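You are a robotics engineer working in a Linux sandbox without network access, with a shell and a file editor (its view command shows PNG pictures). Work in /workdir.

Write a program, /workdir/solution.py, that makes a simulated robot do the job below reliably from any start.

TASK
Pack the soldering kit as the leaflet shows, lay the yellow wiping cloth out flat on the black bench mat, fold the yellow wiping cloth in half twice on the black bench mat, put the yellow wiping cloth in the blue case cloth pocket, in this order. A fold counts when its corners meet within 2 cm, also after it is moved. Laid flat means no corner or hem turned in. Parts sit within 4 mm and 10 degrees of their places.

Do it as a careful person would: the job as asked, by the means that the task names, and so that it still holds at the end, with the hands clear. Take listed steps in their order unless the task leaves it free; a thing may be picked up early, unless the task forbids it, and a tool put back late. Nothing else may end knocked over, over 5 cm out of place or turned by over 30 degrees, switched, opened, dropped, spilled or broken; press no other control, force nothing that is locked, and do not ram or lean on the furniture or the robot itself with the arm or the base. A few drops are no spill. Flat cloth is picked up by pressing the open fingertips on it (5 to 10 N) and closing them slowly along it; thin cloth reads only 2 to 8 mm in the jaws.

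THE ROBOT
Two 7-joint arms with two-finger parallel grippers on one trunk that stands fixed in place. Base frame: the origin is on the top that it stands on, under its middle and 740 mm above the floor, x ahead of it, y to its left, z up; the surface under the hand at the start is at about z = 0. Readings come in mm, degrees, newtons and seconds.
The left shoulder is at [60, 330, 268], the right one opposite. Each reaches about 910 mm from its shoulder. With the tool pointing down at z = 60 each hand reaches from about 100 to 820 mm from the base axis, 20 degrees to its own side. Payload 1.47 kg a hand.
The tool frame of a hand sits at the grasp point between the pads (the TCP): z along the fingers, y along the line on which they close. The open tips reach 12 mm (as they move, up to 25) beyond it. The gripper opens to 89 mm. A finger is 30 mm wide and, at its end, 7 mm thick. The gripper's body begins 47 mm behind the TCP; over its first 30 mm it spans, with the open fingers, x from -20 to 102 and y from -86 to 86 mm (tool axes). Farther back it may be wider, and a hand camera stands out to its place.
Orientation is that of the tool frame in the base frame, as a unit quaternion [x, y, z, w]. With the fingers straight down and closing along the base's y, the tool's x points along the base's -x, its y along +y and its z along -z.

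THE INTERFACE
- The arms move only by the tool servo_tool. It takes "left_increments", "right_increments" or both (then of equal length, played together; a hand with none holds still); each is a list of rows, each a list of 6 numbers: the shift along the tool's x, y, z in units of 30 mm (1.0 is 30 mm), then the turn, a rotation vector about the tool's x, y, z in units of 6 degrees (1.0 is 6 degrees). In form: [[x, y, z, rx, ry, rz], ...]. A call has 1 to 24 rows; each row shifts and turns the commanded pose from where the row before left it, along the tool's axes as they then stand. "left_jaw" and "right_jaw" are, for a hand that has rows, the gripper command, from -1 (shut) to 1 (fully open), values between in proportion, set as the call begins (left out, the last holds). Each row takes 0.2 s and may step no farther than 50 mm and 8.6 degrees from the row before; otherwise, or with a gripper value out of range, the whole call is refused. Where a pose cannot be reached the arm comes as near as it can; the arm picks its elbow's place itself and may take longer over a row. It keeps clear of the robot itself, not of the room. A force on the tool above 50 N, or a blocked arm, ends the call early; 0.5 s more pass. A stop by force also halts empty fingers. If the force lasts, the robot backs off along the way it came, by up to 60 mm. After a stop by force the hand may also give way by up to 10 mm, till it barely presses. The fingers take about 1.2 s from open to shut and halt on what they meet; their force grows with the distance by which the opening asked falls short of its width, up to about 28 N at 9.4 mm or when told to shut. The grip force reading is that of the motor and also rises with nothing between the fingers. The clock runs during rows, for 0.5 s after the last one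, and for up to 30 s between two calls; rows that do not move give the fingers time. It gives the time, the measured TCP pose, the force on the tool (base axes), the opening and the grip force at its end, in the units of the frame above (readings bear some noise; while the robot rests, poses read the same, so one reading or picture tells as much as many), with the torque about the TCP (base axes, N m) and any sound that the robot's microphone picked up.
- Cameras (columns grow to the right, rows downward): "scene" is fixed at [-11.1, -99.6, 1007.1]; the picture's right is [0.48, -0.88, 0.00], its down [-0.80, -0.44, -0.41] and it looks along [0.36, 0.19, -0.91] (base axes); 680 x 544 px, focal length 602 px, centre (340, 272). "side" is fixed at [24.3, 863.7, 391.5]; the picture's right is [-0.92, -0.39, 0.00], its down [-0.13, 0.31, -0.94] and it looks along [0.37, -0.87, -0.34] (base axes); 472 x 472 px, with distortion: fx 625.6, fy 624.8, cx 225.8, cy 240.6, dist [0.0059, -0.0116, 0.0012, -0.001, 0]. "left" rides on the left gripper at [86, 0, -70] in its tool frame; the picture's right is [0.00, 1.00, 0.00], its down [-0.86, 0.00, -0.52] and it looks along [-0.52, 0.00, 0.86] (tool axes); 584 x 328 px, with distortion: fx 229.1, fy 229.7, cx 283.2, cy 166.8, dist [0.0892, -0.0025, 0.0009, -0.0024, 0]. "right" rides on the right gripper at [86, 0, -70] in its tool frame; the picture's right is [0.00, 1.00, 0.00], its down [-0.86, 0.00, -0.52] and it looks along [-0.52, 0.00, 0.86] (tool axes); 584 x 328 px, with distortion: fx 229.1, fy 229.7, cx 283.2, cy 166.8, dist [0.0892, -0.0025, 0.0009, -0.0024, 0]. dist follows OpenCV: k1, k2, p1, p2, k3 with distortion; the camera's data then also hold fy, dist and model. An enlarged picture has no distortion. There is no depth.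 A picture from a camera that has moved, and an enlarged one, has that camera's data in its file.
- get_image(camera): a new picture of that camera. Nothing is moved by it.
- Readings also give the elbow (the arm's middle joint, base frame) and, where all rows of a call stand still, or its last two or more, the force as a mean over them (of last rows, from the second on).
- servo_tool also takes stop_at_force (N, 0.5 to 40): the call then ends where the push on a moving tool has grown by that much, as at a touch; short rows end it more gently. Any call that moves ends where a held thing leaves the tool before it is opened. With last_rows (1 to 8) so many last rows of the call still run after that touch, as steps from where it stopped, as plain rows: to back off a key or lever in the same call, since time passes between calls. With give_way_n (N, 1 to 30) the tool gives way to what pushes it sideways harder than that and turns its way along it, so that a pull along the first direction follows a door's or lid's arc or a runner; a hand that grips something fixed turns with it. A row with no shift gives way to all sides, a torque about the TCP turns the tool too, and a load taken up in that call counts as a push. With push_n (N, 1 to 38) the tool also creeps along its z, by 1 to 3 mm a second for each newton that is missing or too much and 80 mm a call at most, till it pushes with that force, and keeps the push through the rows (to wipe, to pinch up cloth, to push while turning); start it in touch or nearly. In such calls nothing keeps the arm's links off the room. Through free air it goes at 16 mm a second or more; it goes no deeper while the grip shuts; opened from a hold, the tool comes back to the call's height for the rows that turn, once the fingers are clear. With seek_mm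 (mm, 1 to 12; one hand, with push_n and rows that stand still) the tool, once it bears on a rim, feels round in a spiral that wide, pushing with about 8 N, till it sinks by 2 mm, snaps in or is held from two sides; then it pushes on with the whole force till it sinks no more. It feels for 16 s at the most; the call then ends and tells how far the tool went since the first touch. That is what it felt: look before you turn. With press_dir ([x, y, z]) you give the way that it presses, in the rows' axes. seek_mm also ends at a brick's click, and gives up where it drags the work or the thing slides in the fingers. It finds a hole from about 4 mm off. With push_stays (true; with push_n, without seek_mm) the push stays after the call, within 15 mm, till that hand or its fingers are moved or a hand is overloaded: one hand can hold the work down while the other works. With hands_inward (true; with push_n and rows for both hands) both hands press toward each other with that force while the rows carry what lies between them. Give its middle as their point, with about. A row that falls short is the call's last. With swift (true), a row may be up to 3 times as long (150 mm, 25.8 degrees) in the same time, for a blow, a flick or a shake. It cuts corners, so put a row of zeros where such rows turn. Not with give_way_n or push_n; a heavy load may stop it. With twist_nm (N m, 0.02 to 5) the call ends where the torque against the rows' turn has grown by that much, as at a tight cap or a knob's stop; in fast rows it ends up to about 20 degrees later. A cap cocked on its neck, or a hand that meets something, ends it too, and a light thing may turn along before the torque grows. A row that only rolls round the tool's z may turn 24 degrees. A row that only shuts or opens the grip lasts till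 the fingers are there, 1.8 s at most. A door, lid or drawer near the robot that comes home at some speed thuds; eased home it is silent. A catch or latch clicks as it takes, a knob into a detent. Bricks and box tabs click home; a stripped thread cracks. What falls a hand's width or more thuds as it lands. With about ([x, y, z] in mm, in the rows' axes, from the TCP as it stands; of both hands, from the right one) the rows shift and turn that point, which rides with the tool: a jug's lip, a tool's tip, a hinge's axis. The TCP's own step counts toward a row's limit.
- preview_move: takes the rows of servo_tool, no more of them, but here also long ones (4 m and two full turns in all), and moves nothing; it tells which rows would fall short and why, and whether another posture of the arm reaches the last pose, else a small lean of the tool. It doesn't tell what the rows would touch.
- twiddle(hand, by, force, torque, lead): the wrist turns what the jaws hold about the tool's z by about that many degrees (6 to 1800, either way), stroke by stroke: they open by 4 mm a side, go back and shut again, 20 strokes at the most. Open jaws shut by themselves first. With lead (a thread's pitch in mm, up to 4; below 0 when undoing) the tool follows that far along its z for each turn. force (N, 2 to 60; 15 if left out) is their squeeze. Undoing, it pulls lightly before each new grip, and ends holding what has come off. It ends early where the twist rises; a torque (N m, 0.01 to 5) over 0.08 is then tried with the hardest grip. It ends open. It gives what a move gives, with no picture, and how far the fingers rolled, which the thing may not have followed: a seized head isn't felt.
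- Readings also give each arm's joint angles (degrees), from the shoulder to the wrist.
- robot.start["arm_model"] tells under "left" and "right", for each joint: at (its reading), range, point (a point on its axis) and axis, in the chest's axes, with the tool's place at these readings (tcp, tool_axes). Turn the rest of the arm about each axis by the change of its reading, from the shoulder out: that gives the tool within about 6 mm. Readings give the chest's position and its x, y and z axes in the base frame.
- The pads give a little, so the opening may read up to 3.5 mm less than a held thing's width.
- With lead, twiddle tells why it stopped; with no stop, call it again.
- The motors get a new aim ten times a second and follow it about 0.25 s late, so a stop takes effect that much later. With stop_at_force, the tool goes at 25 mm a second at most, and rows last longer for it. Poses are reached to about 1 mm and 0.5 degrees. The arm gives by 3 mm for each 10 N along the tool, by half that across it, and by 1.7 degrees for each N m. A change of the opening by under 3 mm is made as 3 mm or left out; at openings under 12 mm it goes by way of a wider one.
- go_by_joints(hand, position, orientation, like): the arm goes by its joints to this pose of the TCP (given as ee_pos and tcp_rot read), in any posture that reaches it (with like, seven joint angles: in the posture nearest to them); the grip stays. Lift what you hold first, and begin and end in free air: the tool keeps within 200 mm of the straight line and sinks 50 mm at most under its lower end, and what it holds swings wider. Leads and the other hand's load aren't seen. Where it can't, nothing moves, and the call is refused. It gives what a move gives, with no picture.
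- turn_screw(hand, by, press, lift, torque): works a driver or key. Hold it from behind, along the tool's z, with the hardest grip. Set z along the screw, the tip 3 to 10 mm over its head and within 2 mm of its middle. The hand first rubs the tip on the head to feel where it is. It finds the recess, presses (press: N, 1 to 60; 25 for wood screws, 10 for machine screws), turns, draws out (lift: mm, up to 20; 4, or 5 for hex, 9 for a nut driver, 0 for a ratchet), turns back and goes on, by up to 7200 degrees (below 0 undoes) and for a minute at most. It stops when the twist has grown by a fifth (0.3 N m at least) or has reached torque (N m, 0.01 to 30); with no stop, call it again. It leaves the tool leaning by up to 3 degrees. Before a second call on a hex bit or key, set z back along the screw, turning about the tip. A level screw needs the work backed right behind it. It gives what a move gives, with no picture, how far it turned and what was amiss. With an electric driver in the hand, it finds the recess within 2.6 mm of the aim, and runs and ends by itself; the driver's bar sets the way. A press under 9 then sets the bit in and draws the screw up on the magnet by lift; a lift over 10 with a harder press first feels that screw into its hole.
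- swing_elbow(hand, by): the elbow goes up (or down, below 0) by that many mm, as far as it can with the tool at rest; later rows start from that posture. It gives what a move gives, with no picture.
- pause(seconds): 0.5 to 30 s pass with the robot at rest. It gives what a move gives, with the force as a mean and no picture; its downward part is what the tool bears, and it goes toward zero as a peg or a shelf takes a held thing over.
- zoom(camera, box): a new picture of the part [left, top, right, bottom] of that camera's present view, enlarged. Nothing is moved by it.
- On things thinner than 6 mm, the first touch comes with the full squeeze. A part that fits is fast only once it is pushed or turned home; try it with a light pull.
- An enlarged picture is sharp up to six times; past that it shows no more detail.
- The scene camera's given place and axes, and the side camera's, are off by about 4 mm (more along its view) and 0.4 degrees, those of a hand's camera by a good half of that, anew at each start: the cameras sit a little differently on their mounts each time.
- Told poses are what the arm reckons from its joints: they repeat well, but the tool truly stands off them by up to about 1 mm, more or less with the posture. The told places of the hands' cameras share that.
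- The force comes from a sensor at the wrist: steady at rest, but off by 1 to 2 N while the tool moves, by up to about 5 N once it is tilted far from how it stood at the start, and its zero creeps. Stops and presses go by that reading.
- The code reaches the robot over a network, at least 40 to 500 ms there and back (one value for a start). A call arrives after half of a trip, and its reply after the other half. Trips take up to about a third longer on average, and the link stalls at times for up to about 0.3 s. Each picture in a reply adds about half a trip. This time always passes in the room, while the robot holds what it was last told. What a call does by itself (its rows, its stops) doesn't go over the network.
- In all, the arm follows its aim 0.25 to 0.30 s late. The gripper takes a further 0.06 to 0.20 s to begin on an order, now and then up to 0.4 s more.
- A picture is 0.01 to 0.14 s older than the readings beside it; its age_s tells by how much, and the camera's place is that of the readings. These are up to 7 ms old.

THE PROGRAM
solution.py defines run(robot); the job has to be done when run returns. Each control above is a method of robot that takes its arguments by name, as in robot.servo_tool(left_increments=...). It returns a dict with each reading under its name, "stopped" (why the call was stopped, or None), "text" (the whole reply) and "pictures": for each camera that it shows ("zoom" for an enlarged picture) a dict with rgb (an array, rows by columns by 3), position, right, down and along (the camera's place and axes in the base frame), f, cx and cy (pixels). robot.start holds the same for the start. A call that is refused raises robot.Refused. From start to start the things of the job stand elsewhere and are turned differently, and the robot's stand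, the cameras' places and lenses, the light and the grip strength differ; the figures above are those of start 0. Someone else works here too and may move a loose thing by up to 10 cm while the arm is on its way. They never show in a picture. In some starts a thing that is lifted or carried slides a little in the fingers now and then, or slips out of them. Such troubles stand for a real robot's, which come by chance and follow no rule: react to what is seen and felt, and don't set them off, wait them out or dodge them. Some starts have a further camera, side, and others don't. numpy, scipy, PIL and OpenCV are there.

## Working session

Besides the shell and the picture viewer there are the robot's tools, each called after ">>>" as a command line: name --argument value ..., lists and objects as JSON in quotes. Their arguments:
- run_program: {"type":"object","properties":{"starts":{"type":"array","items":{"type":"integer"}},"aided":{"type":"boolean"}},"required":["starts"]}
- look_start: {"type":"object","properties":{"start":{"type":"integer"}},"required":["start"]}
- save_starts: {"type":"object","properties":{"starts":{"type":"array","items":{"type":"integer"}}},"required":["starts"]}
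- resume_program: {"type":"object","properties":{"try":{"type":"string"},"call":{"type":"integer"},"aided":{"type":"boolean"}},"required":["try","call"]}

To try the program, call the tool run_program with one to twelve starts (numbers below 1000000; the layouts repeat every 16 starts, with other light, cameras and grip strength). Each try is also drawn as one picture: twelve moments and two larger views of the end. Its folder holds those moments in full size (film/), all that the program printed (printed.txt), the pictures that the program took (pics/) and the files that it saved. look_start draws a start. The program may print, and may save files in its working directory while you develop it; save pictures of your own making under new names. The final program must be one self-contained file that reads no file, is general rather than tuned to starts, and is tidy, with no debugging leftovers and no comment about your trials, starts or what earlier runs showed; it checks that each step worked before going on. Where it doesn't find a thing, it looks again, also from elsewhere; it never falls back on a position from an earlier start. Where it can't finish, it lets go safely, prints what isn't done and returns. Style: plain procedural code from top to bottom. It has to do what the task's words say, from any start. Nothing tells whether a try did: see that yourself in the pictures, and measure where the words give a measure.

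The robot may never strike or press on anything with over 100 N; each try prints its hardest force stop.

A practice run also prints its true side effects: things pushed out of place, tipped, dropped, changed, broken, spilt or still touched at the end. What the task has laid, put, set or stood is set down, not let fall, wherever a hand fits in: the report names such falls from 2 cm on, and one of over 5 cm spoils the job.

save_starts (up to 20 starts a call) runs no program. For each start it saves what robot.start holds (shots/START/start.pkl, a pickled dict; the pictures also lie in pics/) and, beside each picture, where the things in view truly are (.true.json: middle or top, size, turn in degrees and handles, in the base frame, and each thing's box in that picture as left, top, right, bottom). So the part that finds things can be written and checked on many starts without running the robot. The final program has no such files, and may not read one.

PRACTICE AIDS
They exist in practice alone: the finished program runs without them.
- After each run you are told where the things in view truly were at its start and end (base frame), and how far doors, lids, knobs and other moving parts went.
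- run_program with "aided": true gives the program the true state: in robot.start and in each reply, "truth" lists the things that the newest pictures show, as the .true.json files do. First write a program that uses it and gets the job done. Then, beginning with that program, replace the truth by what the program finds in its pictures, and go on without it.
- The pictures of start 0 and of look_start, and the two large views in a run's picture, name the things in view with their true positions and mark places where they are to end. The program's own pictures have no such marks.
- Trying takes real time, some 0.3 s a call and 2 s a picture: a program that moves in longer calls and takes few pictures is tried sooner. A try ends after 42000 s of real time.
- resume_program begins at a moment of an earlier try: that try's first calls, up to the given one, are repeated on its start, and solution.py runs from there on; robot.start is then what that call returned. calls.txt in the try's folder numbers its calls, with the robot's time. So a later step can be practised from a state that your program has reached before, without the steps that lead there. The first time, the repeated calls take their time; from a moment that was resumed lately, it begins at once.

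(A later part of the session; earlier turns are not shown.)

View /workdir/v/m0.png

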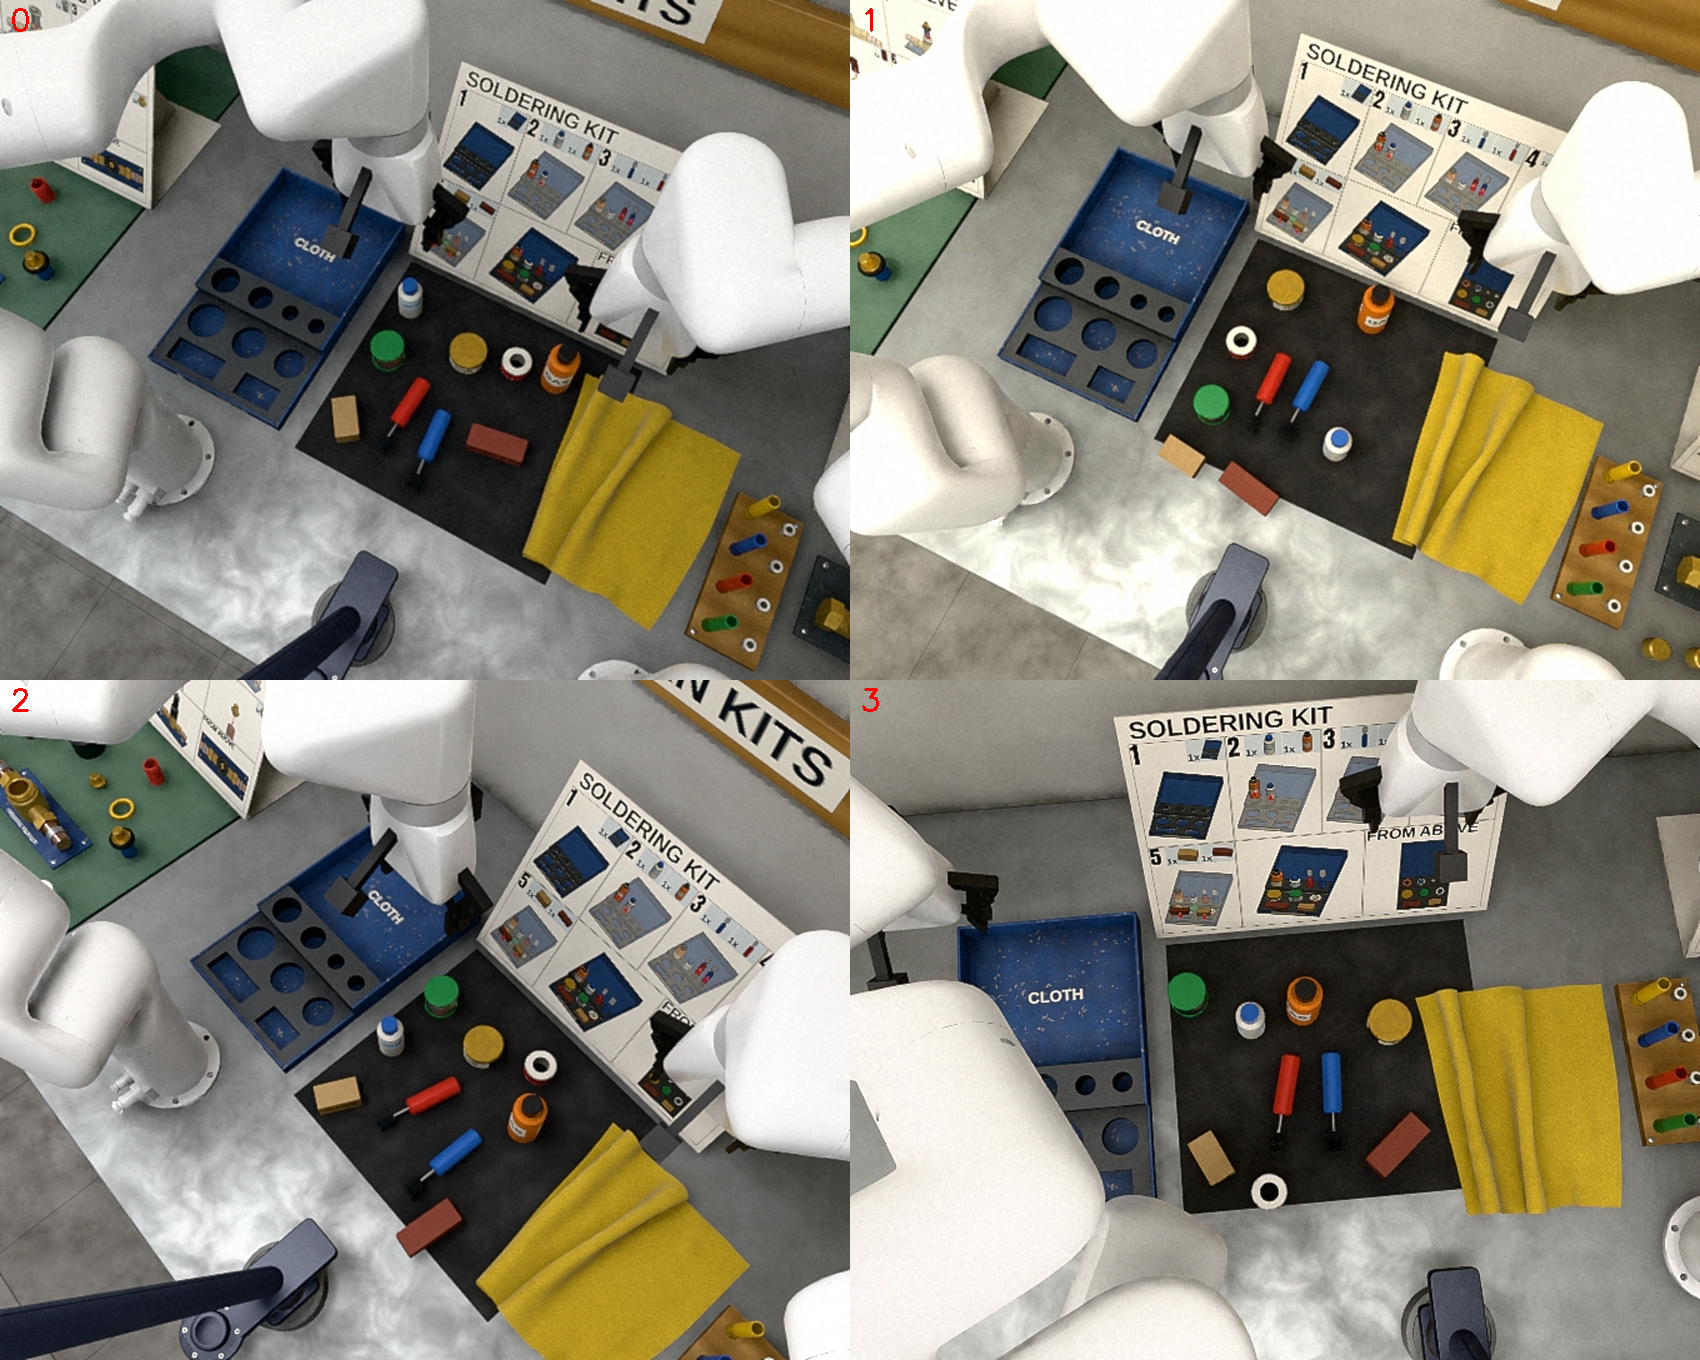

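View /workdir/v/m1.png

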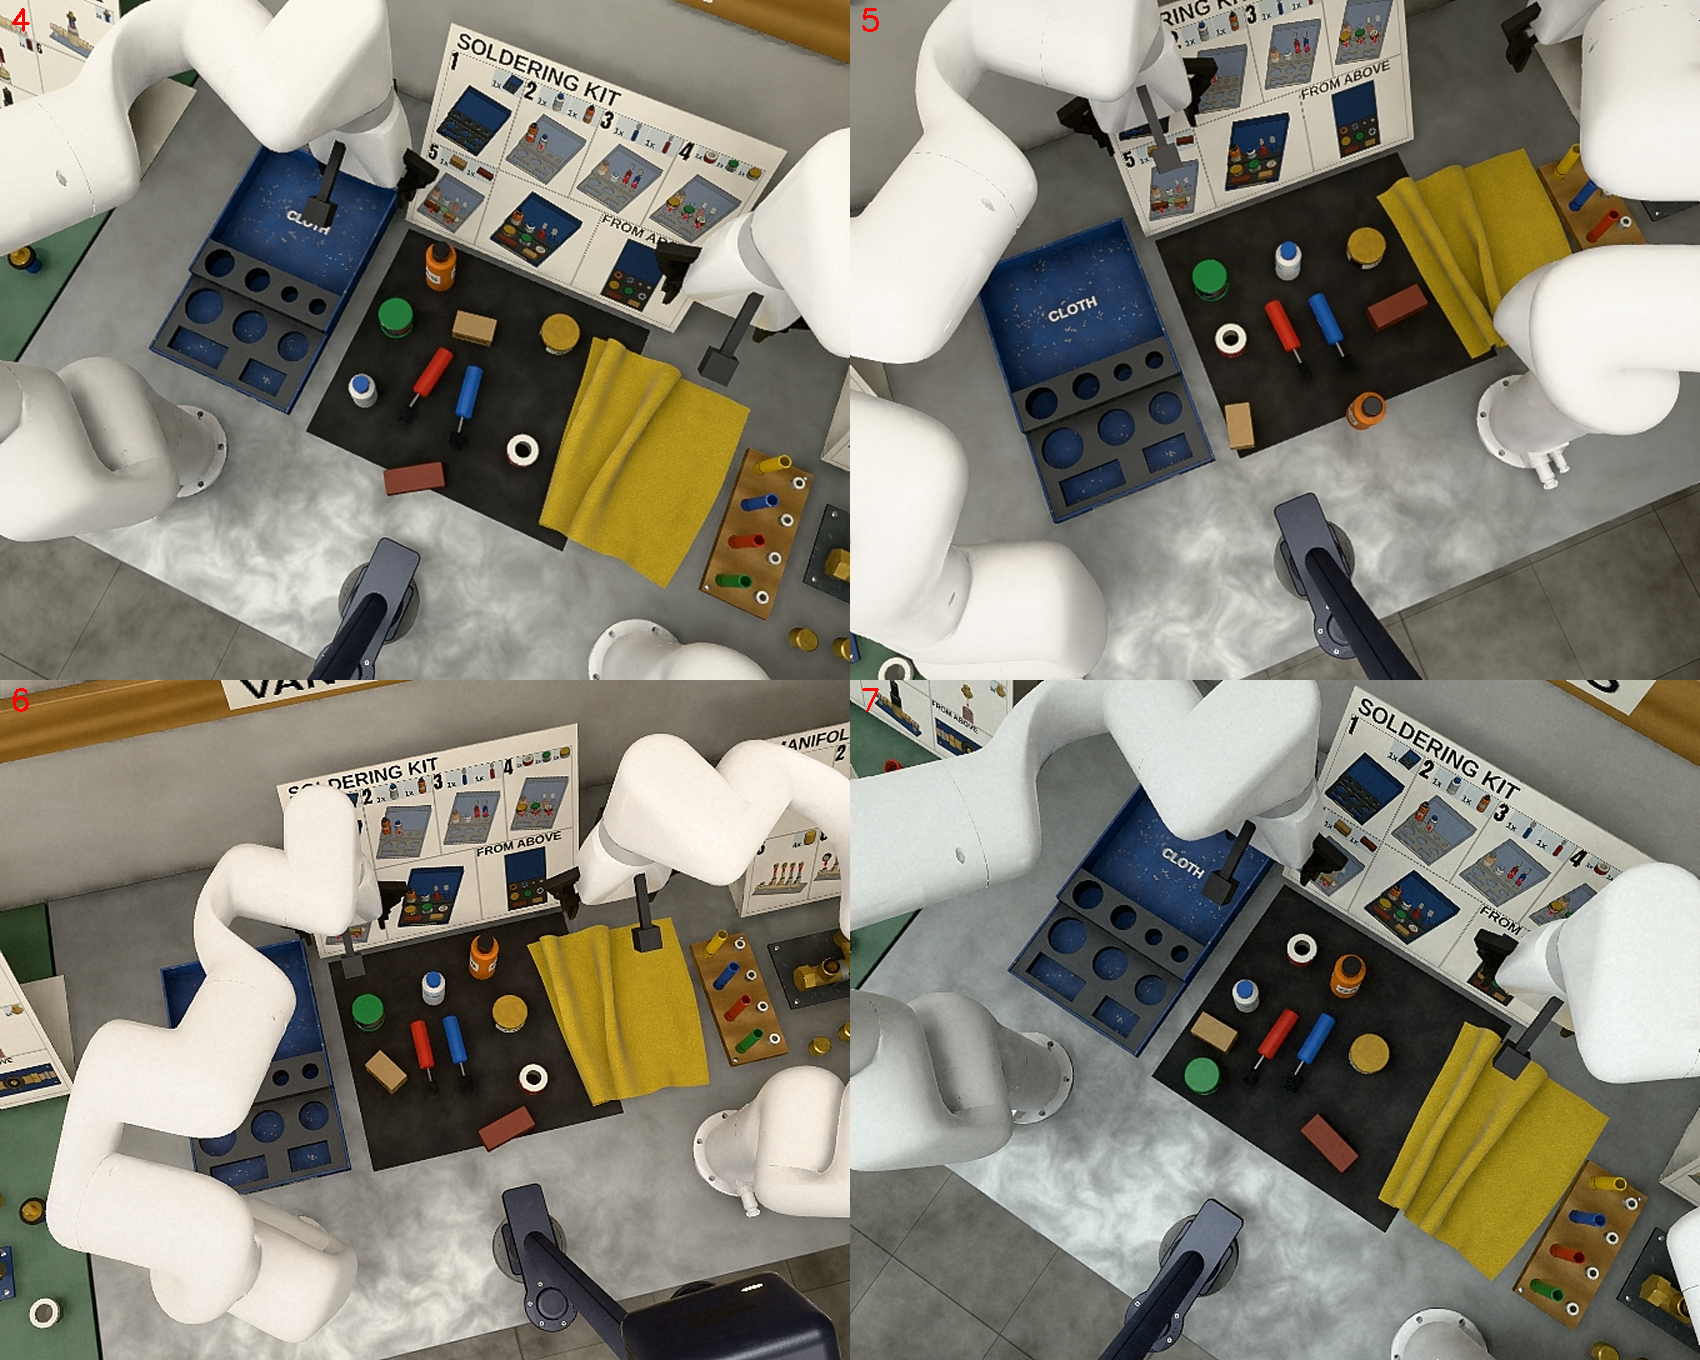

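View /workdir/v/m2.png

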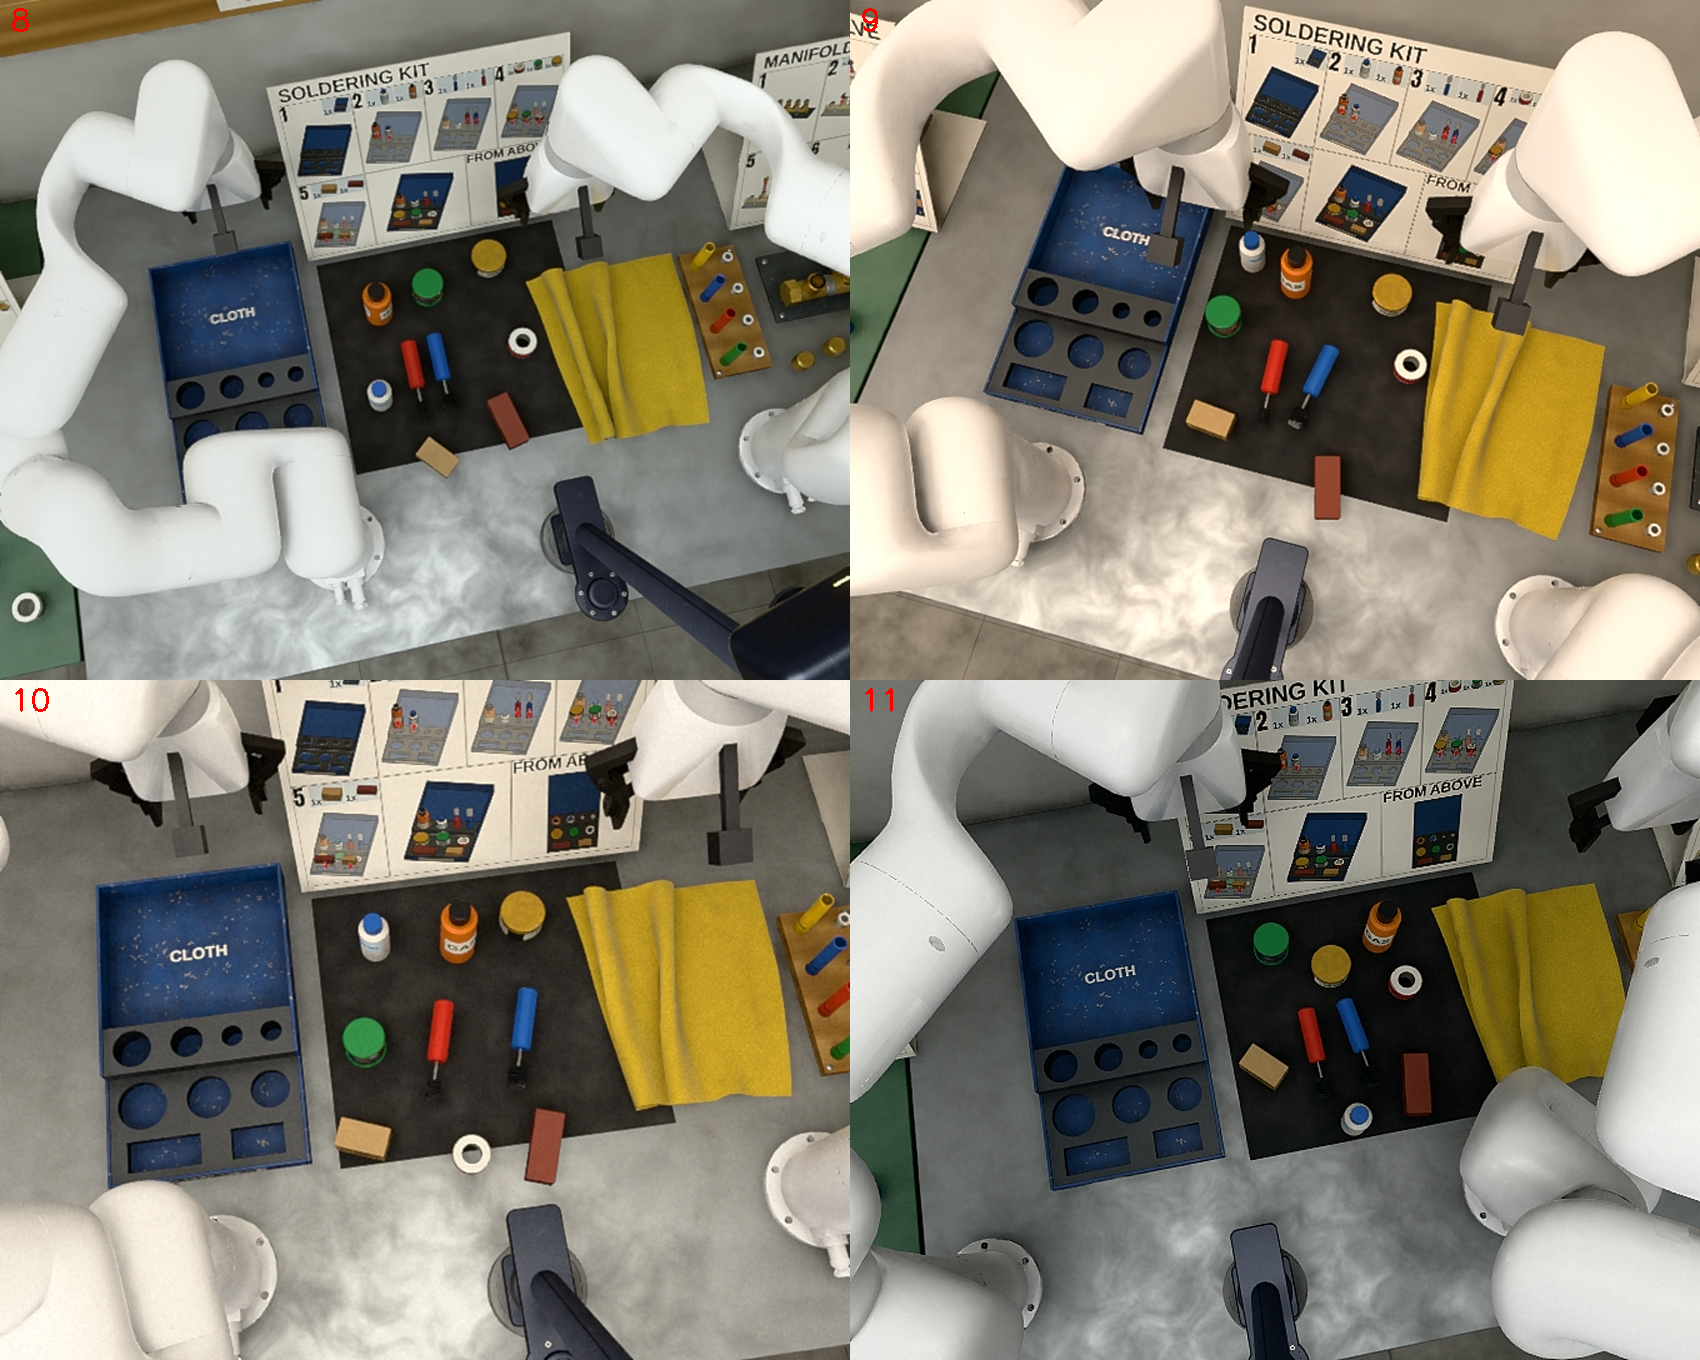

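View /workdir/v/m3.png

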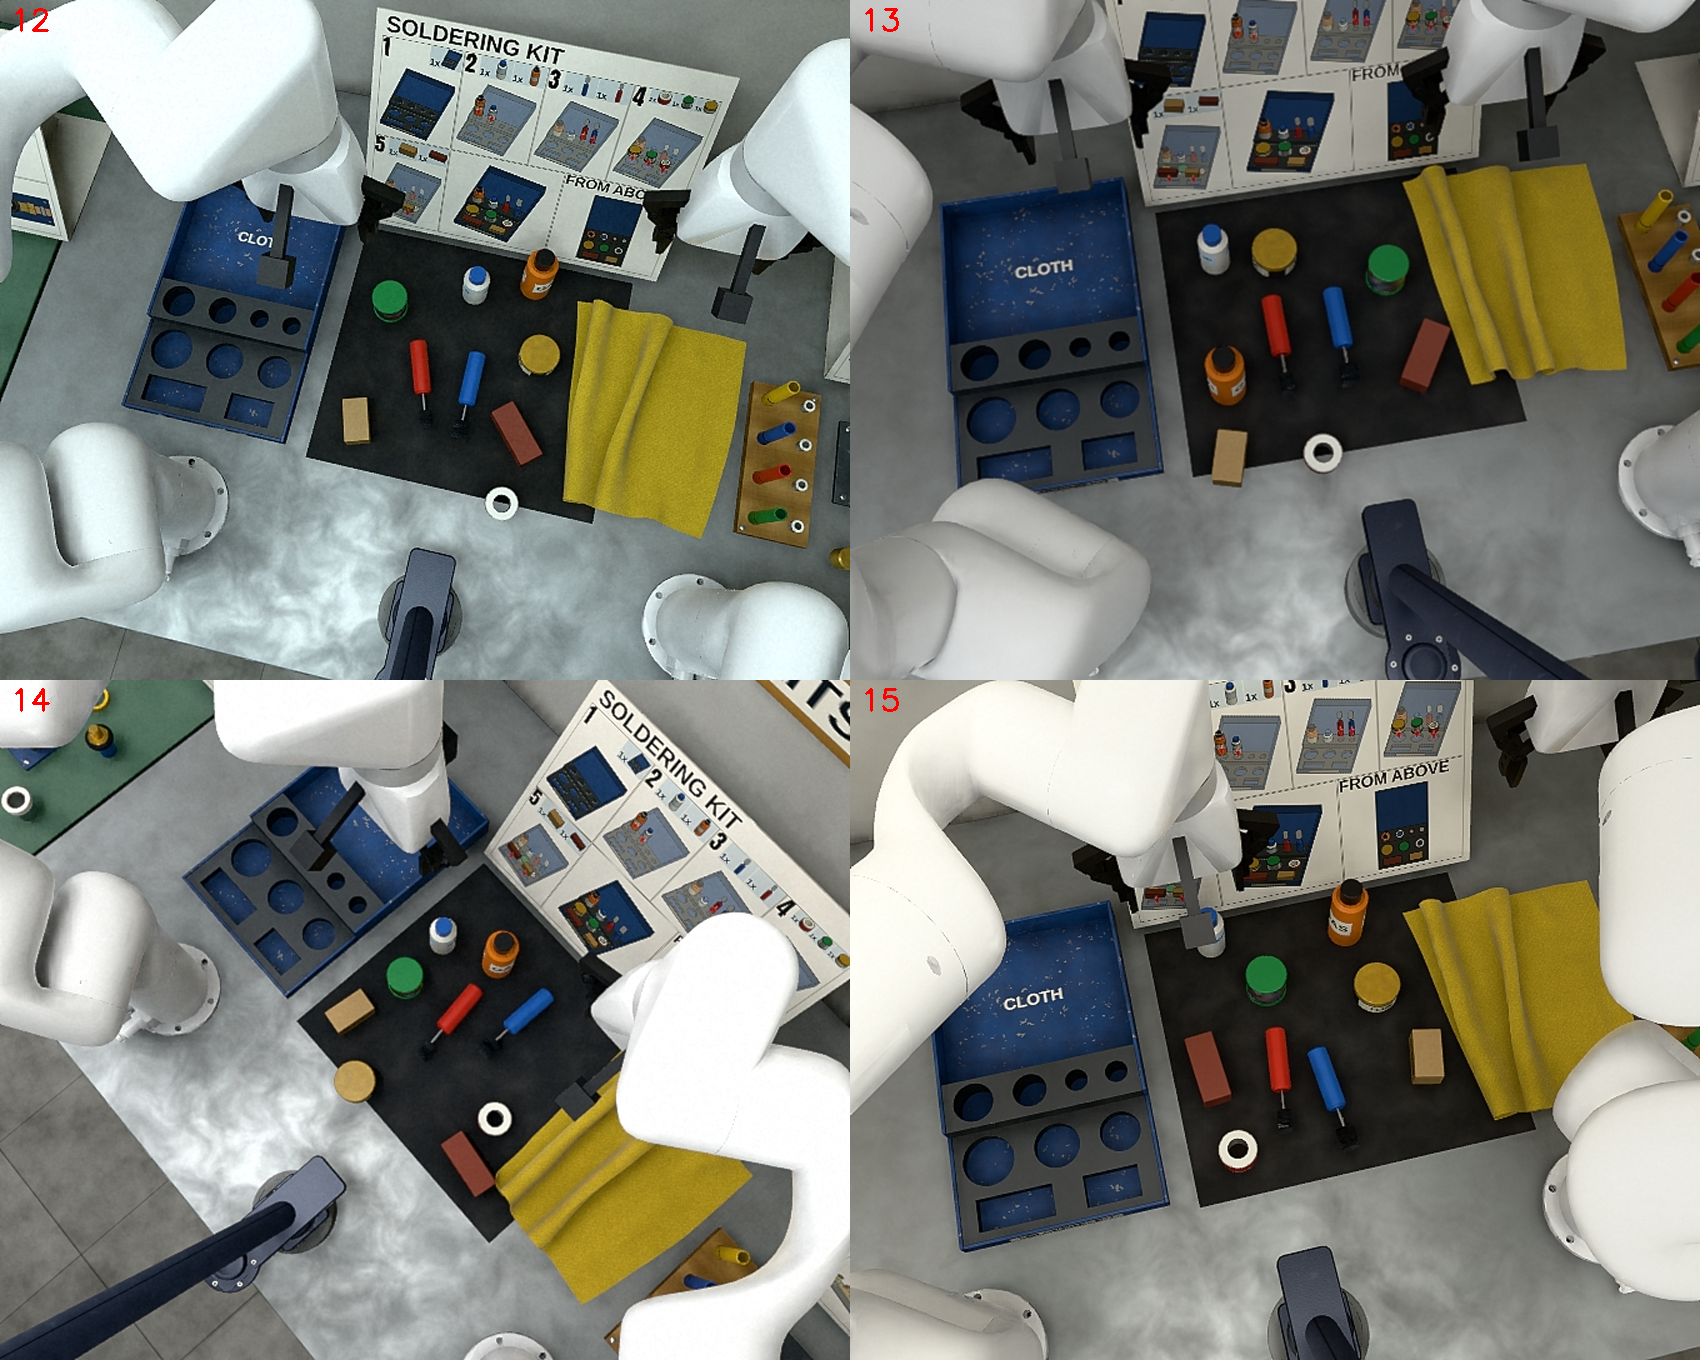

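```bash
cd /workdir; cat > truth.py <<'E'
import json,glob
def truth(i):
    T={}
    for f in sorted(glob.glob(f'/workdir/shots/{i}/pics/*.true.json')):
        for t in json.load(open(f))['things']:
            T.setdefault(t['name'],t)
    return T
E
python3 -c "
from truth import truth
for i in range(16):
    T=truth(i)
    print('--',i, ' | '.join(f\"{n.split()[-1]} {t.get('centre',t.get('top'))} {t.get('yaw')}\" for n,t in T.items() if n in ('black bench mat','blue soldering case','soldering kit leaflet','yellow pipe tail')))
    print('   ',' '.join(f\"{n.split()[0] if 'brush' in n else n.split()[-1]}({t['centre'][0]:.0f},{t['centre'][1]:.0f},{t['yaw']:.0f})\" for n,t in T.items() if any(k in n for k in ['gas','gel','brush','flux','reel','spool','abras','olive'])))
    c=T['yellow wiping cloth']; print('   ',[[int(x) for x in p] for p in c['own_corners']],c['top_z'],c['lies_open'])
names={}
for i in range(16):
    for n,t in truth(i).items(): names.setdefault(n,set()).add(str(t.get('size')))
print(names)
"
```

```text
-- 0 mat [322.0, 0.0, 2.0] 90.0 | leaflet [595.0, -10.0, 133.0] -90.0 | tail [363.0, -386.0, 49.0] 90.0 | case [345.0, 330.0, 19.0] -90.0
    can(416,-84,-84) bottle(418,152,-45) red(262,80,-93) blue(235,25,-85) tin(388,42,101) reel(335,143,116) spool(408,-26,-177) block(288,-53,-81) box(221,145,37)
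    [[175, -148, 3], [168, -327, 1], [441, -354, 1], [446, -119, 4]] 31.0 0.64
-- 1 mat [322.0, 0.0, 2.0] 90.0 | leaflet [595.0, -10.0, 133.0] -90.0 | case [345.0, 330.0, 19.0] -90.0 | tail [363.0, -386.0, 49.0] 90.0
    can(440,-15,139) bottle(247,-41,-171) red(275,75,-90) blue(287,26,-93) tin(424,115,-41) reel(227,134,167) spool(327,139,10) block(147,41,78) box(148,140,-98)
    [[169, -156, 3], [162, -336, 1], [435, -362, 1], [440, -127, 3]] 35.0 0.64
-- 2 mat [322.0, 0.0, 2.0] 90.0 | leaflet [595.0, -10.0, 133.0] -90.0 | tail [363.0, -386.0, 49.0] 90.0
    can(353,-46,63) bottle(300,157,151) red(269,68,-103) blue(240,-13,-92) tin(386,68,-91) reel(393,159,167) spool(424,-3,-36) block(174,-62,-7) box(197,145,-27)
    [[175, -148, 3], [168, -327, 1], [441, -354, 1], [446, -119, 4]] 31.0 0.64
-- 3 mat [322.0, 100.0, 2.0] 90.0 | leaflet [595.0, 90.0, 133.0] -90.0 | case [345.0, 430.0, 19.0] -90.0 | tail [363.0, -286.0, 49.0] 90.0
    can(390,126,40) bottle(376,191,178) red(274,161,-105) blue(270,102,-94) tin(361,23,-59) reel(417,265,90) spool(172,187,-177) block(213,31,-50) box(217,251,-154)
    [[124, -45, 1], [117, -227, 1], [390, -250, 1], [392, -16, 3]] 37.0 0.64
-- 4 mat [322.0, 0.0, 2.0] 90.0 | case [345.0, 330.0, 19.0] -90.0 | tail [363.0, -386.0, 49.0] 90.0 | leaflet [595.0, -10.0, 133.0] -90.0
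    can(437,115,47) bottle(234,137,13) red(278,68,-98) blue(273,4,-80) tin(424,-73,137) reel(349,143,-91) spool(253,-90,-122) block(158,26,-56) box(383,38,100)
    [[175, -148, 3], [168, -327, 1], [441, -354, 1], [446, -119, 4]] 31.0 0.64
-- 5 mat [323.0, -150.0, 2.0] 90.0 | tail [363.0, -536.0, 49.0] 90.0 | leaflet [595.0, -160.0, 133.0] -90.0
    can(145,-132,-35) bottle(379,-120,-20) red(277,-82,-87) blue(264,-140,-88) tin(361,-231,-56) reel(396,-11,60) spool(308,-7,142) block(266,-235,95) box(193,25,-14)
    [[164, -305, 3], [154, -486, 1], [426, -516, 1], [434, -282, 3]] 37.0 0.64
-- 6 mat [322.0, 0.0, 2.0] 90.0 | leaflet [595.0, -10.0, 133.0] -90.0 | case [345.0, 330.0, 19.0] -90.0 | tail [363.0, -386.0, 49.0] 90.0
    can(426,-42,-14) bottle(400,42,58) red(299,77,-91) blue(295,28,-90) tin(338,-61,-90) reel(388,146,-134) spool(233,-70,8) block(169,-12,106) box(293,140,-148)
    [[175, -148, 3], [167, -327, 1], [441, -354, 1], [446, -120, 4]] 31.0 0.64
-- 7 mat [322.0, 0.0, 2.0] 90.0 | leaflet [595.0, -10.0, 133.0] -90.0 | case [345.0, 330.0, 19.0] -90.0 | tail [363.0, -386.0, 49.0] 90.0
    can(412,37,143) bottle(316,139,-6) red(275,75,-90) blue(299,27,-87) tin(343,-44,78) reel(194,127,86) spool(417,113,-161) block(213,-64,-103) box(252,148,-88)
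    [[188, -158, 3], [180, -338, 1], [453, -365, 1], [459, -132, 3]] 37.0 0.64
-- 8 mat [322.0, 100.0, 2.0] 90.0 | case [345.0, 430.0, 19.0] -90.0 | leaflet [595.0, 90.0, 133.0] -90.0 | tail [363.0, -286.0, 49.0] 90.0
    can(393,209,156) bottle(258,232,-124) red(275,175,-90) blue(278,135,-90) tin(440,27,-74) reel(411,129,-109) spool(297,6,-52) block(185,56,13) box(153,169,-138)
    [[128, -57, 1], [123, -239, 1], [396, -259, 1], [395, -24, 3]] 36.0 0.63
-- 9 mat [322.0, 0.0, 2.0] 90.0 | case [345.0, 330.0, 19.0] -90.0 | leaflet [595.0, -10.0, 133.0] -90.0 | tail [363.0, -386.0, 49.0] 90.0
    can(422,76,-108) bottle(442,143,-30) red(272,73,-88) blue(283,17,-102) tin(434,-56,-84) reel(345,158,-143) spool(342,-101,2) block(157,-32,14) box(204,136,-97)
    [[175, -148, 3], [168, -327, 1], [441, -354, 1], [446, -119, 4]] 31.0 0.64
-- 10 mat [322.0, 0.0, 2.0] 90.0 | case [345.0, 330.0, 19.0] -90.0 | leaflet [595.0, -10.0, 133.0] -90.0 | tail [363.0, -386.0, 49.0] 90.0
    can(400,23,100) bottle(413,119,48) red(272,64,-105) blue(273,-33,-107) tin(423,-58,-27) reel(290,146,38) spool(149,45,-128) block(146,-36,162) box(182,160,69)
    [[175, -148, 3], [168, -327, 1], [441, -354, 1], [446, -119, 4]] 31.0 0.64
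-- 11 mat [322.0, -200.0, 2.0] 90.0 | tail [363.0, -586.0, 49.0] 90.0 | leaflet [595.0, -210.0, 133.0] -90.0
    can(417,-236,-126) bottle(177,-150,168) red(275,-120,-89) blue(278,-178,-83) tin(385,-163,90) reel(430,-90,159) spool(346,-257,71) block(208,-238,170) box(268,-49,-135)
    [[175, -348, 3], [167, -527, 1], [441, -554, 1], [446, -320, 4]] 31.0 0.64
-- 12 mat [322.0, 0.0, 2.0] 90.0 | tail [363.0, -386.0, 49.0] 90.0 | leaflet [595.0, -10.0, 133.0] -90.0
    can(455,-57,147) bottle(426,22,18) red(281,63,-71) blue(280,0,-90) tin(353,-80,10) reel(382,130,-97) spool(153,-70,13) block(244,-71,41) box(214,135,-163)
    [[175, -148, 3], [168, -327, 1], [441, -354, 1], [446, -119, 4]] 31.0 0.64
-- 13 mat [323.0, 0.0, 2.0] 90.0 | case [345.0, 330.0, 19.0] -90.0 | leaflet [595.0, -10.0, 133.0] -90.0 | tail [363.0, -386.0, 49.0] 90.0
    can(250,136,-14) bottle(410,126,23) red(288,69,-90) blue(286,-3,-90) tin(402,56,-2) reel(356,-70,85) spool(154,45,54) block(247,-91,-33) box(165,146,-16)
    [[207, -139, 3], [196, -319, 1], [468, -352, 1], [479, -119, 3]] 38.0 0.64
-- 14 mat [322.0, 0.0, 2.0] 90.0 | leaflet [595.0, -10.0, 133.0] -90.0 | case [345.0, 330.0, 19.0] -90.0 | tail [363.0, -386.0, 49.0] 90.0
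    can(407,72,-15) bottle(372,142,36) red(303,54,-81) blue(368,-4,-90) tin(161,74,126) reel(298,134,163) spool(263,-79,-82) block(201,-99,-98) box(215,148,-6)
    [[215, -136, 16], [192, -320, 1], [464, -350, 1], [475, -121, 3]] 38.0 0.64
-- 15 mat [323.0, -100.0, 2.0] 90.0 | tail [363.0, -486.0, 49.0] 90.0 | leaflet [595.0, -110.0, 133.0] -90.0 | case [345.0, 230.0, 19.0] -90.0
    can(439,-145,21) bottle(458,14,153) red(272,-26,-97) blue(237,-79,-85) tin(353,-159,-89) reel(388,-37,-59) spool(203,37,-10) block(301,50,-175) box(260,-192,-12)
    [[175, -248, 3], [168, -427, 1], [441, -454, 1], [446, -219, 4]] 31.0 0.64
{'orange gas can': {'[39.0, 39.0, 106.0]'}, 'heat gel bottle': {'[33.0, 33.0, 76.0]'}, 'red fitting brush': {'[22.0, 22.0, 120.0]'}, 'blue fitting brush': {'[22.0, 22.0, 120.0]'}, 'small flux tin': {'[51.0, 51.0, 31.0]'}, 'green solder reel': {'[46.0, 46.0, 42.0]'}, 'red tape spool': {'[40.0, 40.0, 24.0]'}, 'brown abrasive block': {'[78.0, 32.0, 26.0]'}, 'small olive box': {'[56.0, 32.0, 28.0]'}, 'yellow wiping cloth': {'None'}, 'black bench mat': {'[380.0, 335.0]'}, 'blue case cloth pocket': {'[212.0, 179.0]'}, 'soldering kit leaflet': {'[420.0, 193.0, 265.0]'}, 'yellow pipe tail': {'[15.0, 15.0, 85.0]'}, 'blue pipe tail': {'[15.0, 15.0, 85.0]'}, 'blue soldering case': {'[220.0, 360.0, 38.0]'}, 'red pipe tail': {'[15.0, 15.0, 85.0]'}, 'white pipe liner': {'[15.0, 15.0, 22.0]'}}
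```

```bash
cd /workdir; cat > solution.py <<'E'
import numpy as np, pickle
def run(robot):
    def rows(hand,d,n):
        return {hand+'_increments':[[d[0]/30/n,d[1]/30/n,d[2]/30/n,0,0,0]]*n}
    r=robot.servo_tool(**rows('left',[0,330,-60],10),**rows('right',[0,-300,-60],10))
    print(r['text']); print(r.keys(), r['pictures'].keys())
    r=robot.get_image(camera='scene')
    print(r['text']); print(r.keys())
    for box in ([290,0,470,144],[440,10,620,154],[280,90,460,234],[400,110,580,254],[90,120,330,370],[240,200,480,420]):
        r=robot.zoom(camera='scene',box=box)
        z=r['pictures']['zoom']; print({k:(v if k!='rgb' else v.shape) for k,v in z.items()})
    print(r['text'])
    r=robot.zoom(camera='left',box=[150,0,450,200])
    z=r['pictures']['zoom']; print({k:(v if k!='rgb' else v.shape) for k,v in z.items()})
    print([m for m in dir(robot) if not m.startswith('_')])
E
```

```text
(no output)
```

>>> run_program --starts '[12]'

```text
start 12: the program ran to its end; ended at 7 s after 9 calls; force stops 0; side effects: none; picture: runs/002_start12/film.png
truly, at the start (base frame, mm): orange gas can middle [455.0, -57.0, 55.0], turned 147.0 degrees; heat gel bottle middle [426.0, 22.0, 40.0], turned 18.0 degrees; red fitting brush middle [281.0, 63.0, 13.0], turned -71.0 degrees; blue fitting brush middle [280.0, 0.0, 13.0], turned -90.0 degrees; small flux tin middle [353.0, -80.0, 18.0], turned 10.0 degrees; green solder reel middle [382.0, 130.0, 23.0], turned -97.0 degrees; red tape spool middle [153.0, -70.0, 14.0], turned 13.0 degrees; brown abrasive block middle [244.0, -71.0, 15.0], turned 41.0 degrees; small olive box middle [214.0, 135.0, 16.0], turned -163.0 degrees; yellow wiping cloth middle [309.0, -221.0, 6.0],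 its own corners [[175.0, -148.0, 3.0], [168.0, -327.0, 1.0], [441.0, -354.0, 1.0], [446.0, -119.0, 4.0]], 64% lying open; black bench mat top [322.0, 0.0, 2.0], turned 90.0 degrees; blue case cloth pocket top [431.0, 330.0, 4.0], turned 90.0 degrees; yellow pipe tail middle [363.0, -386.0, 49.0], turned 90.0 degrees; blue pipe tail middle [311.0, -386.0, 49.0], turned 90.0 degrees; soldering kit leaflet middle [595.0, -10.0, 133.0], turned -90.0 degrees; red pipe tail middle [259.0, -386.0, 49.0], turned 90.0 degrees
truly, at the end (base frame, mm): orange gas can middle [455.0, -57.0, 55.0], turned 147.0 degrees; heat gel bottle middle [426.0, 22.0, 40.0], turned 18.0 degrees; red fitting brush middle [281.0, 63.0, 13.0], turned -71.0 degrees; blue fitting brush middle [280.0, 0.0, 13.0], turned -90.0 degrees; small flux tin middle [353.0, -80.0, 18.0], turned 10.0 degrees; green solder reel middle [382.0, 130.0, 23.0], turned -97.0 degrees; red tape spool middle [153.0, -70.0, 14.0], turned 13.0 degrees; brown abrasive block middle [244.0, -71.0, 15.0], turned 41.0 degrees; small olive box middle [214.0, 135.0, 16.0], turned -163.0 degrees; yellow wiping cloth middle [309.0, -221.0, 6.0], its own corners [[175.0, -148.0, 3.0], [168.0, -327.0, 1.0], [441.0, -354.0, 1.0], [446.0, -119.0, 4.0]], 64% lying open; black bench mat top [322.0, 0.0, 2.0], turned 90.0 degrees; blue case cloth pocket top [431.0, 330.0, 4.0], turned 90.0 degrees; manifold leaflet middle [509.0, -670.0, 133.0], turned -90.0 degrees; yellow pipe tail middle [363.0, -386.0, 49.0], turned 90.0 degrees; blue pipe tail middle [311.0, -386.0, 49.0], turned 90.0 degrees; white pipe liner middle [363.0, -434.0, 17.0], turned 90.0 degrees
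tion: [0.1, 0.1, 267.9]
chest axes: [[1.0, 0.0, 0.0], [0.0, 1.0, 0.0], [0.0, 0.0, 1.0]]
dict_keys(['stopped', 'text', 'time', 'left_ee_pos', 'left_tcp_rot', 'left_force', 'left_ft_torque', 'left_opening', 'left_grasp_force', 'left_joint angles', 'left_elbow', 'right_ee_pos', 'right_tcp_rot', 'right_force', 'right_ft_torque', 'right_opening', 'right_grasp_force', 'right_joint angles', 'right_elbow', "left joints allow a turn about the tool's z of", "right joints allow a turn about the tool's z of", 'chest position', 'chest axes', 'pictures']) dict_keys([])
taken
dict_keys(['stopped', 'text', 'taken', 'pictures'])
{'position': array([  53.5,    4.7, 1038.9]), 'right': array([ 0.2278, -0.9737,  0.    ]), 'down': array([-0.9371, -0.2193, -0.2716]), 'along': array([ 0.2645,  0.0619, -0.9624]), 'f': 2396.4, 'cx': 188.9, 'cy': 1027.6, 'age_s': 0.104, 'rgb': (544, 680, 3)}
{'position': array([  53.5,    4.7, 1038.9]), 'right': array([ 0.2278, -0.9737,  0.    ]), 'down': array([-0.9371, -0.2193, -0.2716]), 'along': array([ 0.2645,  0.0619, -0.9624]), 'f': 2396.4, 'cx': -377.8, 'cy': 989.8, 'age_s': 0.086, 'rgb': (544, 680, 3)}
{'position': array([  53.5,    4.7, 1038.9]), 'right': array([ 0.2278, -0.9737,  0.    ]), 'down': array([-0.9371, -0.2193, -0.2716]), 'along': array([ 0.2645,  0.0619, -0.9624]), 'f': 2396.4, 'cx': 226.7, 'cy': 687.6, 'age_s': 0.047, 'rgb': (544, 680, 3)}
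{'position': array([  53.5,    4.7, 1038.9]), 'right': array([ 0.2278, -0.9737,  0.    ]), 'down': array([-0.9371, -0.2193, -0.2716]), 'along': array([ 0.2645,  0.0619, -0.9624]), 'f': 2396.4, 'cx': -226.7, 'cy': 612.0, 'age_s': 0.095, 'rgb': (544, 680, 3)}
{'position': array([  53.5,    4.7, 1038.9]), 'right': array([ 0.2278, -0.9737,  0.    ]), 'down': array([-0.9371, -0.2193, -0.2716]), 'along': array([ 0.2645,  0.0619, -0.9624]), 'f': 1380.4, 'cx': 622.9, 'cy': 330.8, 'age_s': 0.086, 'rgb': (544, 680, 3)}
{'position': array([  53.5,    4.7, 1038.9]), 'right': array([ 0.2278, -0.9737,  0.    ]), 'down': array([-0.9371, -0.2193, -0.2716]), 'along': array([ 0.2645,  0.0619, -0.9624]), 'f': 1568.6, 'cx': 290.5, 'cy': 178.0, 'age_s': 0.057, 'rgb': (544, 680, 3)}
2.47 times; it has an f, cx and cy of its own
{'position': array([262.8, 508.2, 474. ]), 'right': array([-9.e-04,  1.e+00,  4.e-04]), 'down': array([8.562e-01, 5.000e-04, 5.166e-01]), 'along': array([ 5.166e-01,  8.000e-04, -8.562e-01]), 'f': 389.0, 'cx': 265.1, 'cy': 271.2, 'age_s': 0.035, 'rgb': (327, 584, 3)}
['Refused', 'start']
```

```bash
cd /workdir; ls -R runs/002_start12 | head -50; cat runs/002_start12/calls.txt; head -30 runs/002_start12/printed.txt; python3 -c "
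import cv2,numpy as np,glob
f=sorted(glob.glob('runs/002_start12/pics/*zoom*.png'))
print(f)
im=[cv2.imread(x) for x in f]
cv2.imwrite('v/a.png',np.vstack([np.hstack(im[:2]),np.hstack(im[2:4])]))
cv2.imwrite('v/b.png',np.hstack(im[4:6]))
"
```

```text
runs/002_start12:
calls.txt
film
film.png
pics
printed.txt
solution.py

runs/002_start12/film:
00_0s.png
01_0s.png
02_0s.png
03_4s.png
04_4s.png
05_4s.png
06_4s.png
07_4s.png
08_4s.png
09_7s.png
10_7s.png
11_7s.png

runs/002_start12/pics:
000_left.json
000_left.png
000_right.json
000_right.png
000_scene.json
000_scene.png
000_side.json
000_side.png
002_scene.json
002_scene.png
003_zoom.json
003_zoom.png
004_zoom.json
004_zoom.png
005_zoom.json
005_zoom.png
006_zoom.json
006_zoom.png
007_zoom.json
007_zoom.png
008_zoom.json
008_zoom.png
009_zoom.json
009_zoom.png
1 3.5 s servo_tool
2 3.7 s get_image
3 4.1 s zoom
4 4.5 s zoom
5 4.8 s zoom
6 5.2 s zoom
7 5.6 s zoom
8 6.0 s zoom
9 6.3 s zoom
time: 3.5
left_ee_pos: [348.9, 508.7, 403.4]
left_tcp_rot: [-0.001, 1.0, 0.001, -0.001]
left_force: [0.0, 0.1, 0.1]
left_ft_torque: [0.0, 0.0, 0.0]
left_opening: 88.8
left_grasp_force: 0.0
left_joint angles: [61.5, -57.7, -44.8, 107.6, -40.8, 114.4, -165.9]
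left_elbow: [-15.9, 548.1, 456.0]
right_ee_pos: [416.2, -502.0, 370.5]
right_tcp_rot: [0.0, 1.0, 0.0, 0.001]
right_force: [0.7, -0.2, -0.2]
right_ft_torque: [0.03, 0.1, 0.0]
right_opening: 88.8
right_grasp_force: 0.0
right_joint angles: [67.2, -50.3, -55.6, 106.1, -40.9, 103.9, -167.6]
right_elbow: [20.1, -537.0, 478.0]
left joints allow a turn about the tool's z of: [40.0, -360.0]
right joints allow a turn about the tool's z of: [360.0, -30.0]
chest position: [0.1, 0.1, 267.9]
chest axes: [[1.0, 0.0, 0.0], [0.0, 1.0, 0.0], [0.0, 0.0, 1.0]]
dict_keys(['stopped', 'text', 'time', 'left_ee_pos', 'left_tcp_rot', 'left_force', 'left_ft_torque', 'left_opening', 'left_grasp_force', 'left_joint angles', 'left_elbow', 'right_ee_pos', 'right_tcp_rot', 'right_force', 'right_ft_torque', 'right_opening', 'right_grasp_force', 'right_joint angles', 'right_elbow', "left joints allow a turn about the tool's z of", "right joints allow a turn about the tool's z of", 'chest position', 'chest axes', 'pictures']) dict_keys([])
taken
dict_keys(['stopped', 'text', 'taken', 'pictures'])
{'position': array([  53.5,    4.7, 1038.9]), 'right': array([ 0.2278, -0.9737,  0.    ]), 'down': array([-0.9371, -0.2193, -0.2716]), 'along': array([ 0.2645,  0.0619, -0.9624]), 'f': 2396.4, 'cx': 188.9, 'cy': 1027.6, 'age_s': 0.104, 'rgb': (544, 680, 3)}
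{'position': array([  53.5,    4.7, 1038.9]), 'right': array([ 0.2278, -0.9737,  0.    ]), 'down': array([-0.9371, -0.2193, -0.2716]), 'along': array([ 0.2645,  0.0619, -0.9624]), 'f': 2396.4, 'cx': -377.8, 'cy': 989.8, 'age_s': 0.086, 'rgb': (544, 680, 3)}
{'position': array([  53.5,    4.7, 1038.9]), 'right': array([ 0.2278, -0.9737,  0.    ]), 'down': array([-0.9371, -0.2193, -0.2716]), 'along': array([ 0.2645,  0.0619, -0.9624]), 'f': 2396.4, 'cx': 226.7, 'cy': 687.6, 'age_s': 0.047, 'rgb': (544, 680, 3)}
{'position': array([  53.5,    4.7, 1038.9]), 'right': array([ 0.2278, -0.9737,  0.    ]), 'down': array([-0.9371, -0.2193, -0.2716]), 'along': array([ 0.2645,  0.0619, -0.9624]), 'f': 2396.4, 'cx': -226.7, 'cy': 612.0, 'age_s': 0.095, 'rgb': (544, 680, 3)}
{'position': array([  53.5,    4.7, 1038.9]), 'right': array([ 0.2278, -0.9737,  0.    ]), 'down': array([-0.9371, -0.2193, -0.2716]), 'along': array([ 0.2645,  0.0619, -0.9624]), 'f': 1380.4, 'cx': 622.9, 'cy': 330.8, 'age_s': 0.086, 'rgb': (544, 680, 3)}
{'position': array([  53.5,    4.7, 1038.9]), 'right': array([ 0.2278, -0.9737,  0.    ]), 'down': array([-0.9371, -0.2193, -0.2716]), 'along': array([ 0.2645,  0.0619, -0.9624]), 'f': 1568.6, 'cx': 290.5, 'cy': 178.0, 'age_s': 0.057, 'rgb': (544, 680, 3)}
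['runs/002_start12/pics/003_zoom.png', 'runs/002_start12/pics/004_zoom.png', 'runs/002_start12/pics/005_zoom.png', 'runs/002_start12/pics/006_zoom.png', 'runs/002_start12/pics/007_zoom.png', 'runs/002_start12/pics/008_zoom.png', 'runs/002_start12/pics/009_zoom.png']
```

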